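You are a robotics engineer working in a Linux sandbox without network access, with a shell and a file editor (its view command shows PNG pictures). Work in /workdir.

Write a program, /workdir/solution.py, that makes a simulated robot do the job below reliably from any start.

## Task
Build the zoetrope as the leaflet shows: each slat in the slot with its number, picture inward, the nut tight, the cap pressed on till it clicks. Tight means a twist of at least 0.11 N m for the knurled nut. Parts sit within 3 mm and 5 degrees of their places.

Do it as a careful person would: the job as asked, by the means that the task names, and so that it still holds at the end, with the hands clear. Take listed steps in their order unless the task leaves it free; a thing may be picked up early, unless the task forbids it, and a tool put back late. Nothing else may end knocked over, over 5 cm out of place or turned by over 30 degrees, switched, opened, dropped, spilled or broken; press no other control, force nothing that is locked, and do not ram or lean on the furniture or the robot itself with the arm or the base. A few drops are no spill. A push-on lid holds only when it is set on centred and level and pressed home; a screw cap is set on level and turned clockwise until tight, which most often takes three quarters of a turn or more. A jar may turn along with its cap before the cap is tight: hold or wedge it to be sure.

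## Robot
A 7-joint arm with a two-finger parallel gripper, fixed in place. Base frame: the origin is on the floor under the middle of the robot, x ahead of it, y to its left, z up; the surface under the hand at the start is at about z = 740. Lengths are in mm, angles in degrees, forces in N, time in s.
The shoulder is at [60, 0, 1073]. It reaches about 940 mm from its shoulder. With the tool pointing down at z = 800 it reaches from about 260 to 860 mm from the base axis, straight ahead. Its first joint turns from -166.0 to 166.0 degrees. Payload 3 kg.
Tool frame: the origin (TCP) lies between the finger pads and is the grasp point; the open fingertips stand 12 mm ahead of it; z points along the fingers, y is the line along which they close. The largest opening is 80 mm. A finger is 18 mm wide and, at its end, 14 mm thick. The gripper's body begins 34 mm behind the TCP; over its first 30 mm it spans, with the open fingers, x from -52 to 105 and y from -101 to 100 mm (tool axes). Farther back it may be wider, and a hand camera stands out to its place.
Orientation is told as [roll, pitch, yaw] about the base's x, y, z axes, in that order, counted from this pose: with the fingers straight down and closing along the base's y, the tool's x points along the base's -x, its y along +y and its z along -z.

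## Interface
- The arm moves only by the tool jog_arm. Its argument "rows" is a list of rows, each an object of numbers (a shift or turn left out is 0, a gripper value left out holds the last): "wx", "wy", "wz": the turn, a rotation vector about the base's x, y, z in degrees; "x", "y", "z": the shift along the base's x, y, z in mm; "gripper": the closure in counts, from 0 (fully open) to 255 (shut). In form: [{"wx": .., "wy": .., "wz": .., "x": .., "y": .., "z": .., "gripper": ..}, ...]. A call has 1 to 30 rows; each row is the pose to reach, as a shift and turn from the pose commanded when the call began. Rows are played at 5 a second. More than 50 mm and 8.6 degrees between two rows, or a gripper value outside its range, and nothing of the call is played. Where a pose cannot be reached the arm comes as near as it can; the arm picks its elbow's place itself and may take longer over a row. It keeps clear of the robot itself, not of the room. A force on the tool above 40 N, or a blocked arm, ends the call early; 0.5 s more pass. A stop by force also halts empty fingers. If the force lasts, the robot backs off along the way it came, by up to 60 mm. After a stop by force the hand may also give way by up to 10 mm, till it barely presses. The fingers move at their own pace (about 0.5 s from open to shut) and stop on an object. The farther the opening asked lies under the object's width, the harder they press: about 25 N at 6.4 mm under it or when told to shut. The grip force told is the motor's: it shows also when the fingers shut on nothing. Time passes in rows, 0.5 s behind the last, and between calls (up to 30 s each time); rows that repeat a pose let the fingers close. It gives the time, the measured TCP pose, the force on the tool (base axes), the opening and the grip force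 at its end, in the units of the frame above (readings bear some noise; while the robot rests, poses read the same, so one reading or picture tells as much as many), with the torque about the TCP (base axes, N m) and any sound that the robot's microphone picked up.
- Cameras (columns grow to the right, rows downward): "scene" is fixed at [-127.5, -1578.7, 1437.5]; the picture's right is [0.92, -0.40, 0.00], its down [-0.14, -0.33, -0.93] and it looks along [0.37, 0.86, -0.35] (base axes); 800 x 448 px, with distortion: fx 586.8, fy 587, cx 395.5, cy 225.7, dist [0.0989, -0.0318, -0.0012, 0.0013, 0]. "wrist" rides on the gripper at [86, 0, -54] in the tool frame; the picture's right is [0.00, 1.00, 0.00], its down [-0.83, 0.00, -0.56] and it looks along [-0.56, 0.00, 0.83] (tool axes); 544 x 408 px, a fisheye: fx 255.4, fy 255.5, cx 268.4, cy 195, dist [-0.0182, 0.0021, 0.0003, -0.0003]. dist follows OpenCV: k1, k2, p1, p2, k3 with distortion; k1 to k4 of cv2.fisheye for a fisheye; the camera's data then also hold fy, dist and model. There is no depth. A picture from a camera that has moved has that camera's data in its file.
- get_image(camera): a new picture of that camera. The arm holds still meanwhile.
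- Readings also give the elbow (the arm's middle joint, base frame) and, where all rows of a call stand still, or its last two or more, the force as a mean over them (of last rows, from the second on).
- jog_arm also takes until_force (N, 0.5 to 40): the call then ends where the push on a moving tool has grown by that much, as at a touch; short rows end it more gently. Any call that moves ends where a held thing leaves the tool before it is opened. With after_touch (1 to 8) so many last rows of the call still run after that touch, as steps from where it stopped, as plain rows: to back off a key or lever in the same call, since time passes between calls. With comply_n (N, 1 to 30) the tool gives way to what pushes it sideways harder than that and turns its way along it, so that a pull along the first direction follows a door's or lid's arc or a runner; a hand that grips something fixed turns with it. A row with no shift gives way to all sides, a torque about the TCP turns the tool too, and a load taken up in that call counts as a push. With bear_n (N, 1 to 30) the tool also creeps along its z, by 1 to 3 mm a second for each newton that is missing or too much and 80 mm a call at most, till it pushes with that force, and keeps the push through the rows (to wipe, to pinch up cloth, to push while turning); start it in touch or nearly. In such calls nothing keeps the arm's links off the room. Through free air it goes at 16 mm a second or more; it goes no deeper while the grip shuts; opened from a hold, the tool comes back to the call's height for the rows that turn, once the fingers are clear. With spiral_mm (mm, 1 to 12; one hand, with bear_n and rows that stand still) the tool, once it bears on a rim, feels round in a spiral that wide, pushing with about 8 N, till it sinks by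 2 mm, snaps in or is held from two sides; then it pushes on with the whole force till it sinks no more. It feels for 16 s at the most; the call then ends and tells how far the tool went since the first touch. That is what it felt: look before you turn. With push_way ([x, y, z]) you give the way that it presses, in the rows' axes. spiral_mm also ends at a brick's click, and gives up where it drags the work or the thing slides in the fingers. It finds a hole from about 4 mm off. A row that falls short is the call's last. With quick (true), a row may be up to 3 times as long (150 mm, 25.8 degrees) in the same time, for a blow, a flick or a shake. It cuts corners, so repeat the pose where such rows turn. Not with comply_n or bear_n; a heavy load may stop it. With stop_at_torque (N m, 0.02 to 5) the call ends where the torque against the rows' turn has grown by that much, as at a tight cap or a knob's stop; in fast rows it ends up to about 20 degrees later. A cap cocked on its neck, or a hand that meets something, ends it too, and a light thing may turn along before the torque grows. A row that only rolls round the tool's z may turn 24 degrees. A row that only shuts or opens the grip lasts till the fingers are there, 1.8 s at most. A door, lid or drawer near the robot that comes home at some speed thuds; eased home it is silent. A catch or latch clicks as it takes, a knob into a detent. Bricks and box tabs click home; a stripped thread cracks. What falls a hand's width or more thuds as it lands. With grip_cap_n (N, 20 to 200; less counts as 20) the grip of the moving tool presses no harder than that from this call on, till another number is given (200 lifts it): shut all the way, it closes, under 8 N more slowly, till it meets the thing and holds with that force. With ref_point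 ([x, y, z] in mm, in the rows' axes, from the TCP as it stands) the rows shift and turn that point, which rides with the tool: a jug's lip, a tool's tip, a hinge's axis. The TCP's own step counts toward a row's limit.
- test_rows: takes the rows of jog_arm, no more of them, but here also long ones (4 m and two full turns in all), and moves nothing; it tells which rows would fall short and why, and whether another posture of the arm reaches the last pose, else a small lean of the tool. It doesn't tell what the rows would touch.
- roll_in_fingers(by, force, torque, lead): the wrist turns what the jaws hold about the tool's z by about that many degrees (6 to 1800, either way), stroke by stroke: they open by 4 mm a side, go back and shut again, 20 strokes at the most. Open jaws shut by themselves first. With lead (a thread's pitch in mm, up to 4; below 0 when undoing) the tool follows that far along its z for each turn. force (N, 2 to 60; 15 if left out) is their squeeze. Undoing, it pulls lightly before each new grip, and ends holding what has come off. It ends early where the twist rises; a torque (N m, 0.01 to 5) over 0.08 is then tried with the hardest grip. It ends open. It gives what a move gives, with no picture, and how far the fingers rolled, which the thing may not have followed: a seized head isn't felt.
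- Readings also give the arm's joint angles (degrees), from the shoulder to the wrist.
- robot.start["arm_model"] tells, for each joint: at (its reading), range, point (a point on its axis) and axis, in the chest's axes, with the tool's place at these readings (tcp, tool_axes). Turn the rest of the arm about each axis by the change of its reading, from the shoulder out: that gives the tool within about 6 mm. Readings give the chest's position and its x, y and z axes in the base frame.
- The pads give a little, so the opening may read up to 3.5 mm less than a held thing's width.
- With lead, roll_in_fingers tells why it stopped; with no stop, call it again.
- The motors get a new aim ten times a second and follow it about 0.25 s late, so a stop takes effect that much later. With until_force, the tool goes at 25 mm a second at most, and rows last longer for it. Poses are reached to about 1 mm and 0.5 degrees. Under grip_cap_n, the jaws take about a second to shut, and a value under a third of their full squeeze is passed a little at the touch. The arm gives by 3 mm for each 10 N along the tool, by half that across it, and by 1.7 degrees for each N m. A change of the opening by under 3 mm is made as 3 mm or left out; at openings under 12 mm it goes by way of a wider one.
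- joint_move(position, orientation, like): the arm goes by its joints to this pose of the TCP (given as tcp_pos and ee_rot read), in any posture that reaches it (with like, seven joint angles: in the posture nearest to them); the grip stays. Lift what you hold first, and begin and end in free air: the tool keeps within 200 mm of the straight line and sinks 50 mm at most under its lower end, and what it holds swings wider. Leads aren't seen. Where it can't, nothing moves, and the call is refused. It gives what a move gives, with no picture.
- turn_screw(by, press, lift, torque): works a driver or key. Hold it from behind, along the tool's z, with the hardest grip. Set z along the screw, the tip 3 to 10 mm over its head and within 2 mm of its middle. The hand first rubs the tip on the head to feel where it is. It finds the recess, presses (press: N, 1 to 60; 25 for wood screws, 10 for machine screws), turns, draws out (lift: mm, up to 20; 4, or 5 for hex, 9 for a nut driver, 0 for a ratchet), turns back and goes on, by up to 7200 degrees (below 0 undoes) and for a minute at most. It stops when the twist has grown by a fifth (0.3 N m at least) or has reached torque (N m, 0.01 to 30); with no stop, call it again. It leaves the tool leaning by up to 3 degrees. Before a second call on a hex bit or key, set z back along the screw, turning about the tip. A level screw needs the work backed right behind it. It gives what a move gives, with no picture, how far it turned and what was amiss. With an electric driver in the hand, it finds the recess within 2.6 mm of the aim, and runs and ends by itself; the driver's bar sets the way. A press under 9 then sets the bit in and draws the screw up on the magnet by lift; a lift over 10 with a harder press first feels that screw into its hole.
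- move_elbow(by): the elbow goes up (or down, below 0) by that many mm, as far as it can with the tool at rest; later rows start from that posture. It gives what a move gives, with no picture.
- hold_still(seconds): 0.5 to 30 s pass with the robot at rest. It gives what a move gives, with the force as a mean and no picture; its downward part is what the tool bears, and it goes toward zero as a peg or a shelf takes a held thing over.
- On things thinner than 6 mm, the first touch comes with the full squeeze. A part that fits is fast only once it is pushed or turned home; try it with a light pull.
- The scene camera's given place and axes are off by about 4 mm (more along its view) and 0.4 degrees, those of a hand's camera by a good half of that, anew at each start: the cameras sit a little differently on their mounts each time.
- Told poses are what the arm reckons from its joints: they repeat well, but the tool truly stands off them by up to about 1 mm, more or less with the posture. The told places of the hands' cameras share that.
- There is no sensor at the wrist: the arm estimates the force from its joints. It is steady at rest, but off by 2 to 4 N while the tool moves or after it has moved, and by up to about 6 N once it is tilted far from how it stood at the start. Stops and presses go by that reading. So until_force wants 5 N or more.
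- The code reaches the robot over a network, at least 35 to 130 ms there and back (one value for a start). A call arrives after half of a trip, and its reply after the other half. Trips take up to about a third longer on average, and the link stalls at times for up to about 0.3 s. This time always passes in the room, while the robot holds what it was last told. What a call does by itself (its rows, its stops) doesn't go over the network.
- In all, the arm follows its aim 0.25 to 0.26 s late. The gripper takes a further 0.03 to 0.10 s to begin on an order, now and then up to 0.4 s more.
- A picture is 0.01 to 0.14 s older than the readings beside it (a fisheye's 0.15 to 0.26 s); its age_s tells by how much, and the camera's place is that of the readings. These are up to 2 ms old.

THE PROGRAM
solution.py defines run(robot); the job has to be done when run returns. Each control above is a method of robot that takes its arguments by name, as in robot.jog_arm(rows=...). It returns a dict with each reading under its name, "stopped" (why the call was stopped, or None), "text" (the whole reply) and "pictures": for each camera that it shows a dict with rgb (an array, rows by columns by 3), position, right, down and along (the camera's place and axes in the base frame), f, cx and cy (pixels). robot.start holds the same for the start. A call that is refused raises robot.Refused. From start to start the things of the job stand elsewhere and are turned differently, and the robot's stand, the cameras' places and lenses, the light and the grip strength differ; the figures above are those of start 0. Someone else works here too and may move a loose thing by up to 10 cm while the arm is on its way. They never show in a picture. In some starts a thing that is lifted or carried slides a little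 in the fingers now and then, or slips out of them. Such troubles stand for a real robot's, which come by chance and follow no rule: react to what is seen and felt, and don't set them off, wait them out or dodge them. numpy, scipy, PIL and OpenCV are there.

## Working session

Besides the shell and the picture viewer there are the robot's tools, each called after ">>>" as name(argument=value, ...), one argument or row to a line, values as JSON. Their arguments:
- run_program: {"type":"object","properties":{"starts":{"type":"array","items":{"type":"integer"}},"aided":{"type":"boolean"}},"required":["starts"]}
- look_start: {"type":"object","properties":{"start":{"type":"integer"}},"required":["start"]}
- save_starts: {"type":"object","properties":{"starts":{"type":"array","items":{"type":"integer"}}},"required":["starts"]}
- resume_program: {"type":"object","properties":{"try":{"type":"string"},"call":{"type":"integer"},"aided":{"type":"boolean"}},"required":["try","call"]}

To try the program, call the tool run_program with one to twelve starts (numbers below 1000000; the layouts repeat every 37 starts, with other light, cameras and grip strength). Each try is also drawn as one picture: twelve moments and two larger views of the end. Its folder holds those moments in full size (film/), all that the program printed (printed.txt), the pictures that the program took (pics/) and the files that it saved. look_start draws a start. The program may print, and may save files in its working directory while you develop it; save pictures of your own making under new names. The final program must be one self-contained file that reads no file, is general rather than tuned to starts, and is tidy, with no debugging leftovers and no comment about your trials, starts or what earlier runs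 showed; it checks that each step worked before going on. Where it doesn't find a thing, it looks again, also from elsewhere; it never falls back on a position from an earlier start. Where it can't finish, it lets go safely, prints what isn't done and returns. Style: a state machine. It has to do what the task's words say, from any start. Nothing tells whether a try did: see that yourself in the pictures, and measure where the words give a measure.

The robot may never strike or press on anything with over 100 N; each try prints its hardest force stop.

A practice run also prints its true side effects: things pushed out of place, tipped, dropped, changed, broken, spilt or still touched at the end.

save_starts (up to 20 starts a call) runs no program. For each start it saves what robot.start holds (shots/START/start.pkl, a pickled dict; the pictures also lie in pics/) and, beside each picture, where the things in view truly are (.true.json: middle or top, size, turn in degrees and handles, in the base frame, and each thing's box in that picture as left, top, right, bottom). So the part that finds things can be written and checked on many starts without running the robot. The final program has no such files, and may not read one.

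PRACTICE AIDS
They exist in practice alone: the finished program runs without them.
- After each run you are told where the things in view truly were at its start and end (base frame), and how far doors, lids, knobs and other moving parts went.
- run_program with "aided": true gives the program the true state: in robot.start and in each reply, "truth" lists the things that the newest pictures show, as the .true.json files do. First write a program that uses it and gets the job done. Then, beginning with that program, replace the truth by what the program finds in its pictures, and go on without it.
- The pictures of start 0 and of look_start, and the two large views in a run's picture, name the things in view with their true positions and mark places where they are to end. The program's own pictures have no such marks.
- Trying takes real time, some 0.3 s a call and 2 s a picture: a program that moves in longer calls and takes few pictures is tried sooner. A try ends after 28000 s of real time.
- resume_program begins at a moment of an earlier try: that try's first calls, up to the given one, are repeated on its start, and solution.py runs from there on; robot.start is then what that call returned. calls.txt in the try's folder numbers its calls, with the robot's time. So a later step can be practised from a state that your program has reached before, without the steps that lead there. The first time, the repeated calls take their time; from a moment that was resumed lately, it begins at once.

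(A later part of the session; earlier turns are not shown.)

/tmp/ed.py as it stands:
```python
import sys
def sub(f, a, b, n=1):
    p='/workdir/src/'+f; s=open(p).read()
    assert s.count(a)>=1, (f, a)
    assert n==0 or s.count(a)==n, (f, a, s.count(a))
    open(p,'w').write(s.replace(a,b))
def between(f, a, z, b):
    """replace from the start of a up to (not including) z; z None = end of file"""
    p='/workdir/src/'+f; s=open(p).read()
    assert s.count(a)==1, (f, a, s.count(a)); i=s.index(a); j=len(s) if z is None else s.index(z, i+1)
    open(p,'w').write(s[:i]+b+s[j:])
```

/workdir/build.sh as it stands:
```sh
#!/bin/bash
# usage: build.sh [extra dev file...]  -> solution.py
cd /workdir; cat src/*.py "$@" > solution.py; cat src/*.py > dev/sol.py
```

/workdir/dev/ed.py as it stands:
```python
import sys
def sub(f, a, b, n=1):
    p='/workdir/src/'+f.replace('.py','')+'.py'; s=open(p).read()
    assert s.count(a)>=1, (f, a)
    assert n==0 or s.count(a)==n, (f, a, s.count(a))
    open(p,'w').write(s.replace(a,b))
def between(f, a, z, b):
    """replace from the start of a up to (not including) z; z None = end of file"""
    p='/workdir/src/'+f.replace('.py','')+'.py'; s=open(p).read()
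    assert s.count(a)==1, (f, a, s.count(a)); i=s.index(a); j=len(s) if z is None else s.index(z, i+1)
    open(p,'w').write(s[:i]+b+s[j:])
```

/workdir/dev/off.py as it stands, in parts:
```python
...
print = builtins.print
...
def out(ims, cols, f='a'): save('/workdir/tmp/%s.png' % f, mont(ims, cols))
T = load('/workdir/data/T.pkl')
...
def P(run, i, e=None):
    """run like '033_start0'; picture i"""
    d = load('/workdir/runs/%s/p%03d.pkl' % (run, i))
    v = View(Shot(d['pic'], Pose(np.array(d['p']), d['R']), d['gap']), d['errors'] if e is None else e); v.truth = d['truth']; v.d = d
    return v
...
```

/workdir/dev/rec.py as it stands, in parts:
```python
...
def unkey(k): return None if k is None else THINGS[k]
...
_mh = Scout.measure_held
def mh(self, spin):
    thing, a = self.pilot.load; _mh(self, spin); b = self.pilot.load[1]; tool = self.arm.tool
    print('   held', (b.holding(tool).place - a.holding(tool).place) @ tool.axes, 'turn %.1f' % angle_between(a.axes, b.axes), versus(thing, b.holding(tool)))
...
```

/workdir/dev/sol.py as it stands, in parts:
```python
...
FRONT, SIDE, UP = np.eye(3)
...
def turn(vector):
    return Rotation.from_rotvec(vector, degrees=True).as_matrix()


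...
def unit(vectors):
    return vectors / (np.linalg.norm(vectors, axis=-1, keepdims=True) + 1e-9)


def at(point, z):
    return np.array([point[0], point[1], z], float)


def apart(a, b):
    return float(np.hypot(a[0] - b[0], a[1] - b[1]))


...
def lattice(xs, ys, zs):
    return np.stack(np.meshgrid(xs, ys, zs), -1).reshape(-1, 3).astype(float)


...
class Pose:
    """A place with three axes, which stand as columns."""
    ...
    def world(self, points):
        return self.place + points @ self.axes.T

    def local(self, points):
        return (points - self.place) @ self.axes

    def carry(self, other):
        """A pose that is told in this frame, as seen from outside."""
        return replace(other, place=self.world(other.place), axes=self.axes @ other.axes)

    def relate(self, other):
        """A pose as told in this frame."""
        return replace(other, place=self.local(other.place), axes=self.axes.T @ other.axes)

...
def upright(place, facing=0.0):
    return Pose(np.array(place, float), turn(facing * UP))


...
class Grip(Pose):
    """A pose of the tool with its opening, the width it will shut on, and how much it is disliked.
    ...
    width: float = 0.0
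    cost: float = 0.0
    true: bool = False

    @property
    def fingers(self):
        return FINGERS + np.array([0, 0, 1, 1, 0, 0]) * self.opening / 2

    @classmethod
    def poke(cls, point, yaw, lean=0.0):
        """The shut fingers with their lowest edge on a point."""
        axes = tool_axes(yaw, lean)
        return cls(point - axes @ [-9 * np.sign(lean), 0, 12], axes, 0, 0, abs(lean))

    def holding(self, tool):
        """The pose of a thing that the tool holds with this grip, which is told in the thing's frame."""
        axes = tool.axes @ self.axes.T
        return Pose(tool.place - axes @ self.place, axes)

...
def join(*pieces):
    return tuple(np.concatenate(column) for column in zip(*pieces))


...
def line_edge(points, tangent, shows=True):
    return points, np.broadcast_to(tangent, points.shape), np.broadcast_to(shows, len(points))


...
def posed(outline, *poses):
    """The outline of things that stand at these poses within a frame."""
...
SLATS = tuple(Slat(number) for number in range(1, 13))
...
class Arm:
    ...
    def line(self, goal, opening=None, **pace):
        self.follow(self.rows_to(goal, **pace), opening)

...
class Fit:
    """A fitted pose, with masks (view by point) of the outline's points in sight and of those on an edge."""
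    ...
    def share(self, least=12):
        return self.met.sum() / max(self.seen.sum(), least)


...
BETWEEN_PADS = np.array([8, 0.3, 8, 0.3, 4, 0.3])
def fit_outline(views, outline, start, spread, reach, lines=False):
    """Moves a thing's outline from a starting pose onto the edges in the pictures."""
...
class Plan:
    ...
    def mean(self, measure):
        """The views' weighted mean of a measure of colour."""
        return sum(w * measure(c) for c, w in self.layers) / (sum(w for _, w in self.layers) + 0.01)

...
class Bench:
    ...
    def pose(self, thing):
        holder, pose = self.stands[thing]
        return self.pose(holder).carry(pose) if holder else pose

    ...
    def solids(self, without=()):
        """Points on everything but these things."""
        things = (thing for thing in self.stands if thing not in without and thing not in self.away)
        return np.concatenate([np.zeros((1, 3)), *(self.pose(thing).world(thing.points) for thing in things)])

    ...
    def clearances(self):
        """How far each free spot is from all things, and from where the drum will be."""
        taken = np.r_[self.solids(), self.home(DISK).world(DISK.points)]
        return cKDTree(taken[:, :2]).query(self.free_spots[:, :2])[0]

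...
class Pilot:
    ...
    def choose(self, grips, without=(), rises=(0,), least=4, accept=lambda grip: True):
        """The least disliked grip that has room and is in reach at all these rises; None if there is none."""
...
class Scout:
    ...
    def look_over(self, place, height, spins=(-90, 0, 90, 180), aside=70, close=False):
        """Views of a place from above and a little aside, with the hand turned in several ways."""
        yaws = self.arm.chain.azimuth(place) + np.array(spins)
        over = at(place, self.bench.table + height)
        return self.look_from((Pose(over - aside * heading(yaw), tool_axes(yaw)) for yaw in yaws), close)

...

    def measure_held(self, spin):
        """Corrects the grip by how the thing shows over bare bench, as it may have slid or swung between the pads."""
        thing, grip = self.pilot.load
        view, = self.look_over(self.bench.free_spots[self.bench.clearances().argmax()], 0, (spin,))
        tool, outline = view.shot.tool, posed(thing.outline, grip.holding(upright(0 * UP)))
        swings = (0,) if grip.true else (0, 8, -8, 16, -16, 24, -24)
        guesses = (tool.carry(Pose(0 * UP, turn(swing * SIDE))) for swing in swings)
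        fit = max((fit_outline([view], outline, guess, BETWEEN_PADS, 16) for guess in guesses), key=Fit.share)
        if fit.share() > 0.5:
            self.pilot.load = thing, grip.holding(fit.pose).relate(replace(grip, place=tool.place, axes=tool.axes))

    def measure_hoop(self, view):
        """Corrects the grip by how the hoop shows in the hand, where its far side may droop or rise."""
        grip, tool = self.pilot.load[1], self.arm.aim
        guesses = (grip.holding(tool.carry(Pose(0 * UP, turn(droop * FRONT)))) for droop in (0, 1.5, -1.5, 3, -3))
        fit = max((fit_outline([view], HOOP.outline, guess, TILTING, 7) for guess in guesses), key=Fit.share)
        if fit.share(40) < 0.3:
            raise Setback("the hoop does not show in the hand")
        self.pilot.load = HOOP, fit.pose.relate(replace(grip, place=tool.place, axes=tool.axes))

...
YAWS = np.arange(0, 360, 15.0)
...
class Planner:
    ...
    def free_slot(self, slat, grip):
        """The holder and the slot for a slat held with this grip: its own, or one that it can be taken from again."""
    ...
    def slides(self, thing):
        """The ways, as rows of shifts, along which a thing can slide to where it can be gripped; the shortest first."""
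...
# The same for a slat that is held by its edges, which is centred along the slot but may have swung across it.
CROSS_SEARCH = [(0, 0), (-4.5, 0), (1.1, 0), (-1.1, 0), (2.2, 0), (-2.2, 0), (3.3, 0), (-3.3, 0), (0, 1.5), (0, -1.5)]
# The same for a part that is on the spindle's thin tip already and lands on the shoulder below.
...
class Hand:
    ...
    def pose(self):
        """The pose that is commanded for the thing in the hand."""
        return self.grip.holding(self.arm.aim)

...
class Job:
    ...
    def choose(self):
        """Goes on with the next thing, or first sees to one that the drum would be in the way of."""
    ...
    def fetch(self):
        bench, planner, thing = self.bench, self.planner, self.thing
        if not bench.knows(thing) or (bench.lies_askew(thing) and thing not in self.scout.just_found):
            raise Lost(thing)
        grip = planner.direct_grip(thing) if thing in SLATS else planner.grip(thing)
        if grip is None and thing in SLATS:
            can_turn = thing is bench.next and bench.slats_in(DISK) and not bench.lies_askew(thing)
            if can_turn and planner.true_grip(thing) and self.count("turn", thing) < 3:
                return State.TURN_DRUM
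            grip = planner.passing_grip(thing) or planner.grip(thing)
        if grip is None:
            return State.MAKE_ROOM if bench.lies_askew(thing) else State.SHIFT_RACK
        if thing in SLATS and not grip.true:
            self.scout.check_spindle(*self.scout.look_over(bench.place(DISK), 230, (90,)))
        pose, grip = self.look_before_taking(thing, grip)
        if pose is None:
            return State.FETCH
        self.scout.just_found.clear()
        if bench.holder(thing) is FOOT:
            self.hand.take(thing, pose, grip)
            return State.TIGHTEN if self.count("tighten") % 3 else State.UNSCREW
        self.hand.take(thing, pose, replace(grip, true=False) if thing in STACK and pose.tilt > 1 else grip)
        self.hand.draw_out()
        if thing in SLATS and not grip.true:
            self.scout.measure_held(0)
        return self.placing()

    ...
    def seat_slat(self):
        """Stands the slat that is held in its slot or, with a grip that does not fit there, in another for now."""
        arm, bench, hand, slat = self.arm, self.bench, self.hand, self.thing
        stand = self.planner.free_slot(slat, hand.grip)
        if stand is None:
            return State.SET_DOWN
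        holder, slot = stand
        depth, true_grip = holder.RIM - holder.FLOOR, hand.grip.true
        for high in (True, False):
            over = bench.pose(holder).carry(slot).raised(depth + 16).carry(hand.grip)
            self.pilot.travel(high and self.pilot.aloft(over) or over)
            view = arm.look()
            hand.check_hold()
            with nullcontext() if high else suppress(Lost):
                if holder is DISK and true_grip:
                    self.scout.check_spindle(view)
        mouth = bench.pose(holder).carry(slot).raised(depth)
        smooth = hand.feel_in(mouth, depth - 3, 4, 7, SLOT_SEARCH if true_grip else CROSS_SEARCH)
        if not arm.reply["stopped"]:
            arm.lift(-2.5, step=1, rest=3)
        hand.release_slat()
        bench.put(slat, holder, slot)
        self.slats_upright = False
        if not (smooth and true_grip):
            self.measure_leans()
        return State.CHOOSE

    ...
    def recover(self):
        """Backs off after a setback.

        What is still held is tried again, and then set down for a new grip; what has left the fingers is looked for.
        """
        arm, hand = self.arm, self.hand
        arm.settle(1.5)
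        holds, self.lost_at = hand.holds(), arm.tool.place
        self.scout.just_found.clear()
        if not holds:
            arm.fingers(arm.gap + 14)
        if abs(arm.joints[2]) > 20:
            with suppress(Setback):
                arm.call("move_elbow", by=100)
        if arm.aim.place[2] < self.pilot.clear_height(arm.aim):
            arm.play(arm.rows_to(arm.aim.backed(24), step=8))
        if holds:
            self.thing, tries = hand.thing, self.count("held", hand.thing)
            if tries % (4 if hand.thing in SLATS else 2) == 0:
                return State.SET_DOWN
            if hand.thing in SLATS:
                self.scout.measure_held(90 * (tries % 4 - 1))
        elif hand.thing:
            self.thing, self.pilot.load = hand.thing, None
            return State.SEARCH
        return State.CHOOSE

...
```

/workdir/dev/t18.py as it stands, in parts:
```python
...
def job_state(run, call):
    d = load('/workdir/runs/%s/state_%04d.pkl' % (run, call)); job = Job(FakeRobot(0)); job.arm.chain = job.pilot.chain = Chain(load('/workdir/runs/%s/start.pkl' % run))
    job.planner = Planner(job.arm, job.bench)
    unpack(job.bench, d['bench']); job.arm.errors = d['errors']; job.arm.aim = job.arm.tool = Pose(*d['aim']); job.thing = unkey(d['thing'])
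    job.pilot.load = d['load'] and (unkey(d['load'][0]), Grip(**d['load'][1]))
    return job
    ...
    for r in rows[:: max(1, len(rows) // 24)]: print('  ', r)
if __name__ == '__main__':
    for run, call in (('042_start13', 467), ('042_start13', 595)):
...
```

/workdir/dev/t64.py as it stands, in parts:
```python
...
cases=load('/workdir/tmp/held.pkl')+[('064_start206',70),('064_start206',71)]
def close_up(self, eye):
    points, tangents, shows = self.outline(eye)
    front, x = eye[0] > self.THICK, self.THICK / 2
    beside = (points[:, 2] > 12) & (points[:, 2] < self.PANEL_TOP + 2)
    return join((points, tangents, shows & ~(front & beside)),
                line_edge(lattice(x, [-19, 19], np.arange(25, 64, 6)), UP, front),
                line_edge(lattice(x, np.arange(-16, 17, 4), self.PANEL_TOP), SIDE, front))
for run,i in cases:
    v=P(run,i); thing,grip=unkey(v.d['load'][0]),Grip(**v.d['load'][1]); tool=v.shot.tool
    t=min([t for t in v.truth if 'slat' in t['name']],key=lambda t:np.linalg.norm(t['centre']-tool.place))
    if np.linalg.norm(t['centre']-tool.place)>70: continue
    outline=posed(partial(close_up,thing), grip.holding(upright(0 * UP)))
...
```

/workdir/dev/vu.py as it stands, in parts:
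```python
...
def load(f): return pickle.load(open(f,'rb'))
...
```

```bash
cd /workdir/dev; cat > t65.py <<'EOF'
from t18 import *
cases=load('/workdir/tmp/held.pkl')
def close_up(self, w, top, eye):
    points, tangents, shows = self.outline(eye)
    front, x = eye[0] > self.THICK, self.THICK / 2
    beside = (points[:, 2] > 12) & (points[:, 2] < self.PANEL_TOP + 2)
    return join((points, tangents, shows & ~(front & beside)),
                line_edge(lattice(x, [-w, w], np.arange(25, 64, 6)), UP, front),
                line_edge(lattice(x, np.arange(-16, 17, 4), top), SIDE, front))
D=[(P(r,i)) for r,i in cases]
for w,top in ((19,65.5),(18.7,65.5),(18.5,65.5),(18.7,66),(18.7,65)):
  R={'F':[],'B':[]}
  for v in D:
    thing,grip=unkey(v.d['load'][0]),Grip(**v.d['load'][1]); tool=v.shot.tool
    t=min([t for t in v.truth if 'slat' in t['name']],key=lambda t:np.linalg.norm(t['centre']-tool.place))
    nom=grip.holding(tool)
    if np.linalg.norm(t['centre']-tool.place)>70 or abs(nom.tilt-t['tilt'])>0.5 or nom.tilt>60: continue
    outline=posed(partial(close_up,thing,w,top), grip.holding(upright(0 * UP)))
    f=fit_outline([v], outline, tool, BETWEEN_PADS, 4); h=grip.holding(f.pose)
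    R['F' if nom.local(v.origin)[0]>0 else 'B'].append(np.r_[nom.local(h.place), (h.world(thing.middle)-t['centre'])@nom.axes, (nom.world(thing.middle)-t['centre'])@nom.axes, h.tilt-t['tilt']])
  for k in R: print(w,top,k,len(R[k]),np.mean(R[k],0),np.std(R[k],0))
EOF
timeout 500 python3 t65.py
```

```text
19 65.5 F 23 [-1.63 -0.12 -0.45 -1.64 -0.09 -0.38 -0.42 -0.    0.08 -0.43] [0.74 0.32 0.31 0.36 0.39 0.5  0.52 0.41 0.43 0.36]
19 65.5 B 4 [-0.4   0.52  0.4   0.95  0.27 -0.04  0.63 -0.11 -0.43  0.89] [0.39 0.53 0.63 0.3  0.47 0.38 0.33 0.43 0.93 0.2 ]
18.7 65.5 F 23 [-1.36 -0.12 -0.45 -1.49 -0.1  -0.37 -0.42 -0.    0.08 -0.29] [0.76 0.35 0.31 0.36 0.4  0.5  0.52 0.41 0.43 0.41]
18.7 65.5 B 4 [-0.4   0.52  0.4   0.95  0.27 -0.04  0.63 -0.11 -0.43  0.89] [0.39 0.53 0.63 0.3  0.47 0.38 0.33 0.43 0.93 0.2 ]
18.5 65.5 F 23 [-1.44 -0.12 -0.45 -1.53 -0.1  -0.38 -0.42 -0.    0.08 -0.33] [0.78 0.31 0.31 0.37 0.48 0.5  0.52 0.41 0.43 0.42]
18.5 65.5 B 4 [-0.4   0.52  0.4   0.95  0.27 -0.04  0.63 -0.11 -0.43  0.89] [0.39 0.53 0.63 0.3  0.47 0.38 0.33 0.43 0.93 0.2 ]
18.7 66 F 23 [-2.94 -0.09 -0.9  -1.76 -0.07 -0.85 -0.42 -0.    0.08 -1.84] [0.69 0.26 0.32 0.43 0.38 0.51 0.52 0.41 0.43 0.43]
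18.7 66 B 4 [-0.4   0.52  0.4   0.95  0.27 -0.04  0.63 -0.11 -0.43  0.89] [0.39 0.53 0.63 0.3  0.47 0.38 0.33 0.43 0.93 0.2 ]
18.7 65 F 23 [ 0.08 -0.13  0.   -1.22 -0.1   0.07 -0.42 -0.    0.08  1.11] [0.82 0.38 0.3  0.38 0.39 0.49 0.52 0.41 0.43 0.37]
18.7 65 B 4 [-0.4   0.52  0.4   0.95  0.27 -0.04  0.63 -0.11 -0.43  0.89] [0.39 0.53 0.63 0.3  0.47 0.38 0.33 0.43 0.93 0.2 ]
```

```bash
cd /workdir; cat > /tmp/e.py <<'EOF'
import sys; sys.path.insert(0,'/workdir/dev')
from ed import *
between('78_scout', '    def measure_held(self, spin):', '    def measure_hoop', '''    def measure_held(self, spin, least=0.0):
        """Corrects the grip on a slat by how it shows over bare bench, if its foot has slid or swung at least so far."""
        slat, grip = self.pilot.load
        view, = self.look_over(self.bench.free_spots[self.bench.clearances().argmax()], 0, (spin,))
        tool, outline = view.shot.tool, posed(slat.close_up, grip.holding(upright(0 * UP)))
        tries = [(0, 16)] if grip.true else product((0, 8, -8, 16, -16, 24, -24), (5, 12))
        fit = max((fit_outline([view], outline, tool.carry(Pose(0 * UP, turn(swing * SIDE))), BETWEEN_PADS, reach)
                   for swing, reach in tries), key=Fit.share)
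        seen = grip.holding(fit.pose)
        if fit.share() > 0.5 and np.linalg.norm(seen.place - grip.holding(tool).place) > least:
            self.pilot.load = slat, seen.relate(replace(grip, place=tool.place, axes=tool.axes))

''')
sub('78_scout', "Corrects the grip on a slat by how it shows over bare bench, if its foot has slid or swung at least so far.", "Corrects the grip on a slat by how it shows over bare bench, if its foot has slid or swung this far.")
sub('15_kit', '''    @classmethod
    def head(cls, eye):''', '''    def close_up(self, eye):
        """Its outline from close by, where the panel's edges outshine the black ones beside them."""
        points, tangents, shows = self.outline(eye)
        x, in_front = self.THICK / 2, eye[0] > self.THICK
        outshone = in_front & (points[:, 2] > 12) & (points[:, 2] < self.PANEL_TOP + 2)
        return join((points, tangents, shows & ~outshone),
                    line_edge(lattice(x, [-18.7, 18.7], np.arange(25, 64, 6)), UP, in_front),
                    line_edge(lattice(x, np.arange(-16, 17, 4), self.PANEL_TOP - 0.3), SIDE, in_front))

    @classmethod
    def head(cls, eye):''')
sub('90_job', '''        if thing in SLATS and not grip.true:
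            self.scout.measure_held(0)
''', '')
sub('90_job', '''        stand = self.planner.free_slot(slat, hand.grip)
        if stand is None:
''', '''        stand = self.planner.free_slot(slat, hand.grip)
        if stand and not hand.grip.true:
            self.scout.measure_held(0, least=3.5)
            stand = self.planner.free_slot(slat, hand.grip)
        if stand is None:
''')
sub('90_job', '''            if hand.thing in SLATS:
                self.scout.measure_held(90''', '''            if hand.thing in SLATS and hand.grip.true:
                self.scout.measure_held(90''')
sub('85_hand', 'CROSS_SEARCH = [(0, 0), (-4.5, 0), (1.1, 0), (-1.1, 0), (2.2, 0), (-2.2, 0), (3.3, 0), (-3.3, 0), (0, 1.5), (0, -1.5)]', 'CROSS_SEARCH = [(0, 0), (-3.3, 0), (1.1, 0), (-1.1, 0), (2.2, 0), (-2.2, 0), (3.3, 0), (0, 1.5), (0, -1.5)]')
EOF
python3 /tmp/e.py; sed -i 's/^def mh(self, spin):/def mh(self, *a, **k):/; s/_mh(self, spin)/_mh(self, *a_, **k)/; s/^def mh(self, \*a, \*\*k):/def mh(self, *a_, **k):/' dev/rec.py; grep -n "def mh" -A2 dev/rec.py; ./build.sh dev/rec.py; cd dev; cat > t66.py <<'EOF'
from t18 import *
CASES=[('069_start222',677),('069_start222',1151),('069_start224',1009),('069_start228',1600),('069_start228',1799),('069_start229',516),('069_start229',565),('069_start229',1391),('069_start229',1455)]
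def topview(job, thing, marks=()):
    b=job.bench; c=b.pose(thing).world(thing.middle); im=np.full((500,500,3),255,np.uint8)
    px=lambda p: tuple((np.array([250-(p[1]-c[1]),250-(p[0]-c[0])])).round().astype(int))
    for p in b.free_spots: cv2.circle(im,px(p),1,(200,200,200),-1)
    for p in b.solids((thing,)): cv2.circle(im,px(p),1,(0,0,0) if p[2]>b.table+30 else (0,150,0),-1)
    for p in b.pose(thing).world(thing.points): cv2.circle(im,px(p),2,(255,0,0),-1)
    sh=job.arm.chain.shoulder; cv2.line(im,px(c+unit(sh-c)*200),px(c+unit(sh-c)*240),(0,0,255),2)
    for p in marks: cv2.circle(im,px(p),3,(0,0,255),-1)
    cv2.putText(im,'%.0f'%apart(c,sh),(5,20),0,.6,(0,0,0))
    return im
if __name__=='__main__':
  ims=[]
  for run,call in CASES:
    calls=sorted(int(f[-8:-4]) for f in glob.glob('/workdir/runs/%s/state_*'%run)); call=min(calls,key=lambda c:abs(c-call))
    job=job_state(run,call); thing=job.thing; pl=job.planner; pose=job.bench.pose(thing)
    t0=time.time(); g=pl.grip(thing)
    points=pose.world(thing.points)
    tops = [at(spot, points[np.hypot(*(points - spot).T[:2]) < 15, 2].max()) for spot in pose.world(thing.middle * [[1], [0.4], [1.6]])]
    pokes = [Grip.poke(top, yaw, lean) for top, yaw, lean in product(tops, YAWS, (0, 15, -15, 30, -30, 45))]
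    ok=[p for p in pokes if pl.pilot.choose([p], (thing,), (0, 30))]
    ways=list(islice(pl.slides(thing),0,24,3))
    print(run,call,thing.name,'grip',bool(g),'pokes',len(ok),'ways',len(ways),[len(w) for w in ways],round(time.time()-t0))
    ims.append(topview(job,thing,[pose.world(thing.middle)+w[-1] for w in ways]))
  out(ims,3)
EOF
timeout 550 python3 t66.py
```

```text
114:def mh(self, *a_, **k):
115-    thing, a = self.pilot.load; _mh(self, *a_, **k); b = self.pilot.load[1]; tool = self.arm.tool
116-    print('   held', (b.holding(tool).place - a.holding(tool).place) @ tool.axes, 'turn %.1f' % angle_between(a.axes, b.axes), versus(thing, b.holding(tool)))
069_start222 677 slat 3 grip True pokes 360 ways 8 [4, 4, 4, 5, 5, 5, 5, 5] 5Traceback (most recent call last):
  File "/workdir/dev/t66.py", line 20, in <module>
    tops = [at(spot, points[np.hypot(*(points - spot).T[:2]) < 15, 2].max()) for spot in pose.world(thing.middle * [[1], [0.4], [1.6]])]
                     ~~~~~~~~~~~~~~~~~~~~~~~~~~~~~~~~~~~~~~~~~~~~~~~~~~~~^^
    return umr_maximum(a, axis, None, out, keepdims, initial, where)
ValueError: zero-size array to reduction operation maximum which has no identity
```

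View /workdir/tmp/a.png

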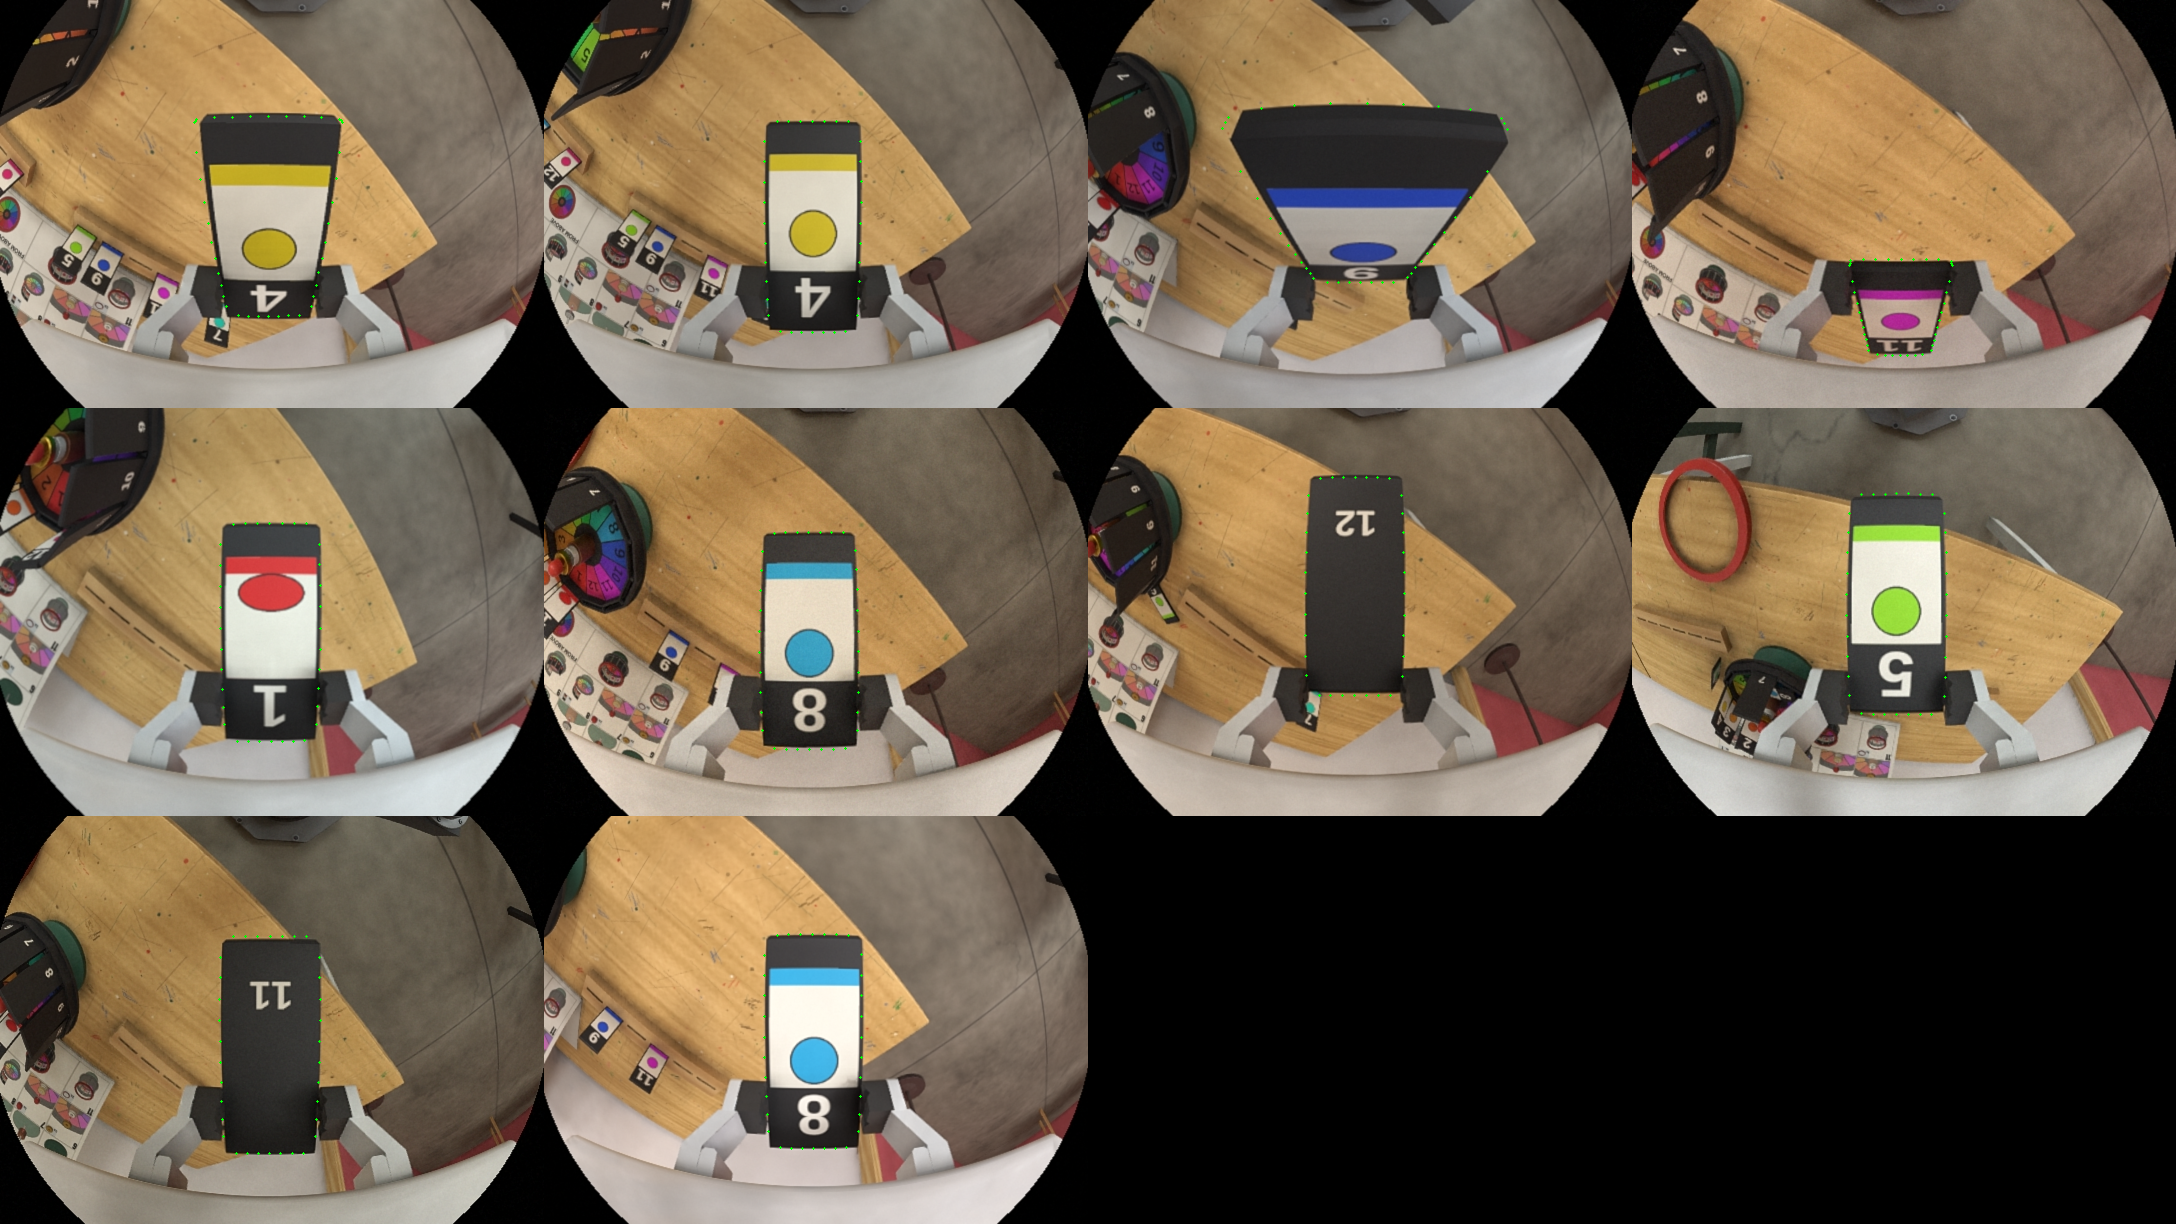

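```bash
cd /workdir/dev; python3 - <<'EOF'
s=open('t66.py').read()
s=s.replace("CASES=[('069_start222',677),('069_start222',1151),('069_start224',1009),('069_start228',1600),('069_start228',1799),('069_start229',516),('069_start229',565),('069_start229',1391),('069_start229',1455)]","CASES=[('069_start222',677,2),('069_start222',1151,2),('069_start224',1009,12),('069_start228',1600,11),('069_start228',1799,12),('069_start229',516,5),('069_start229',565,6),('069_start229',1391,5),('069_start229',1455,6)]")
s=s.replace("for run,call in CASES","for run,call,n in CASES").replace("thing=job.thing;","thing=SLATS[n-1]; job.bench.away.discard(thing);")
open('t66.py','w').write(s)
EOF
timeout 550 python3 t66.py
```

```text
069_start222 677 slat 2 grip False pokes 5 ways 0 [] 12
069_start222 1152 slat 2 grip False pokes 3 ways 0 [] 16
069_start224 1009 slat 12 grip False pokes 0 ways 0 [] 9
069_start228 1600 slat 11 grip False pokes 70 ways 0 [] 3
069_start228 1799 slat 12 grip False pokes 0 ways 5 [13, 15, 16, 17, 18] 10
069_start229 516 slat 5 grip False pokes 2 ways 0 [] 4
069_start229 565 slat 6 grip False pokes 30 ways 0 [] 3
069_start229 1391 slat 5 grip False pokes 22 ways 8 [13, 14, 15, 15, 16, 16, 17, 17] 10
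069_start229 1455 slat 6 grip False pokes 53 ways 0 [] 2
```

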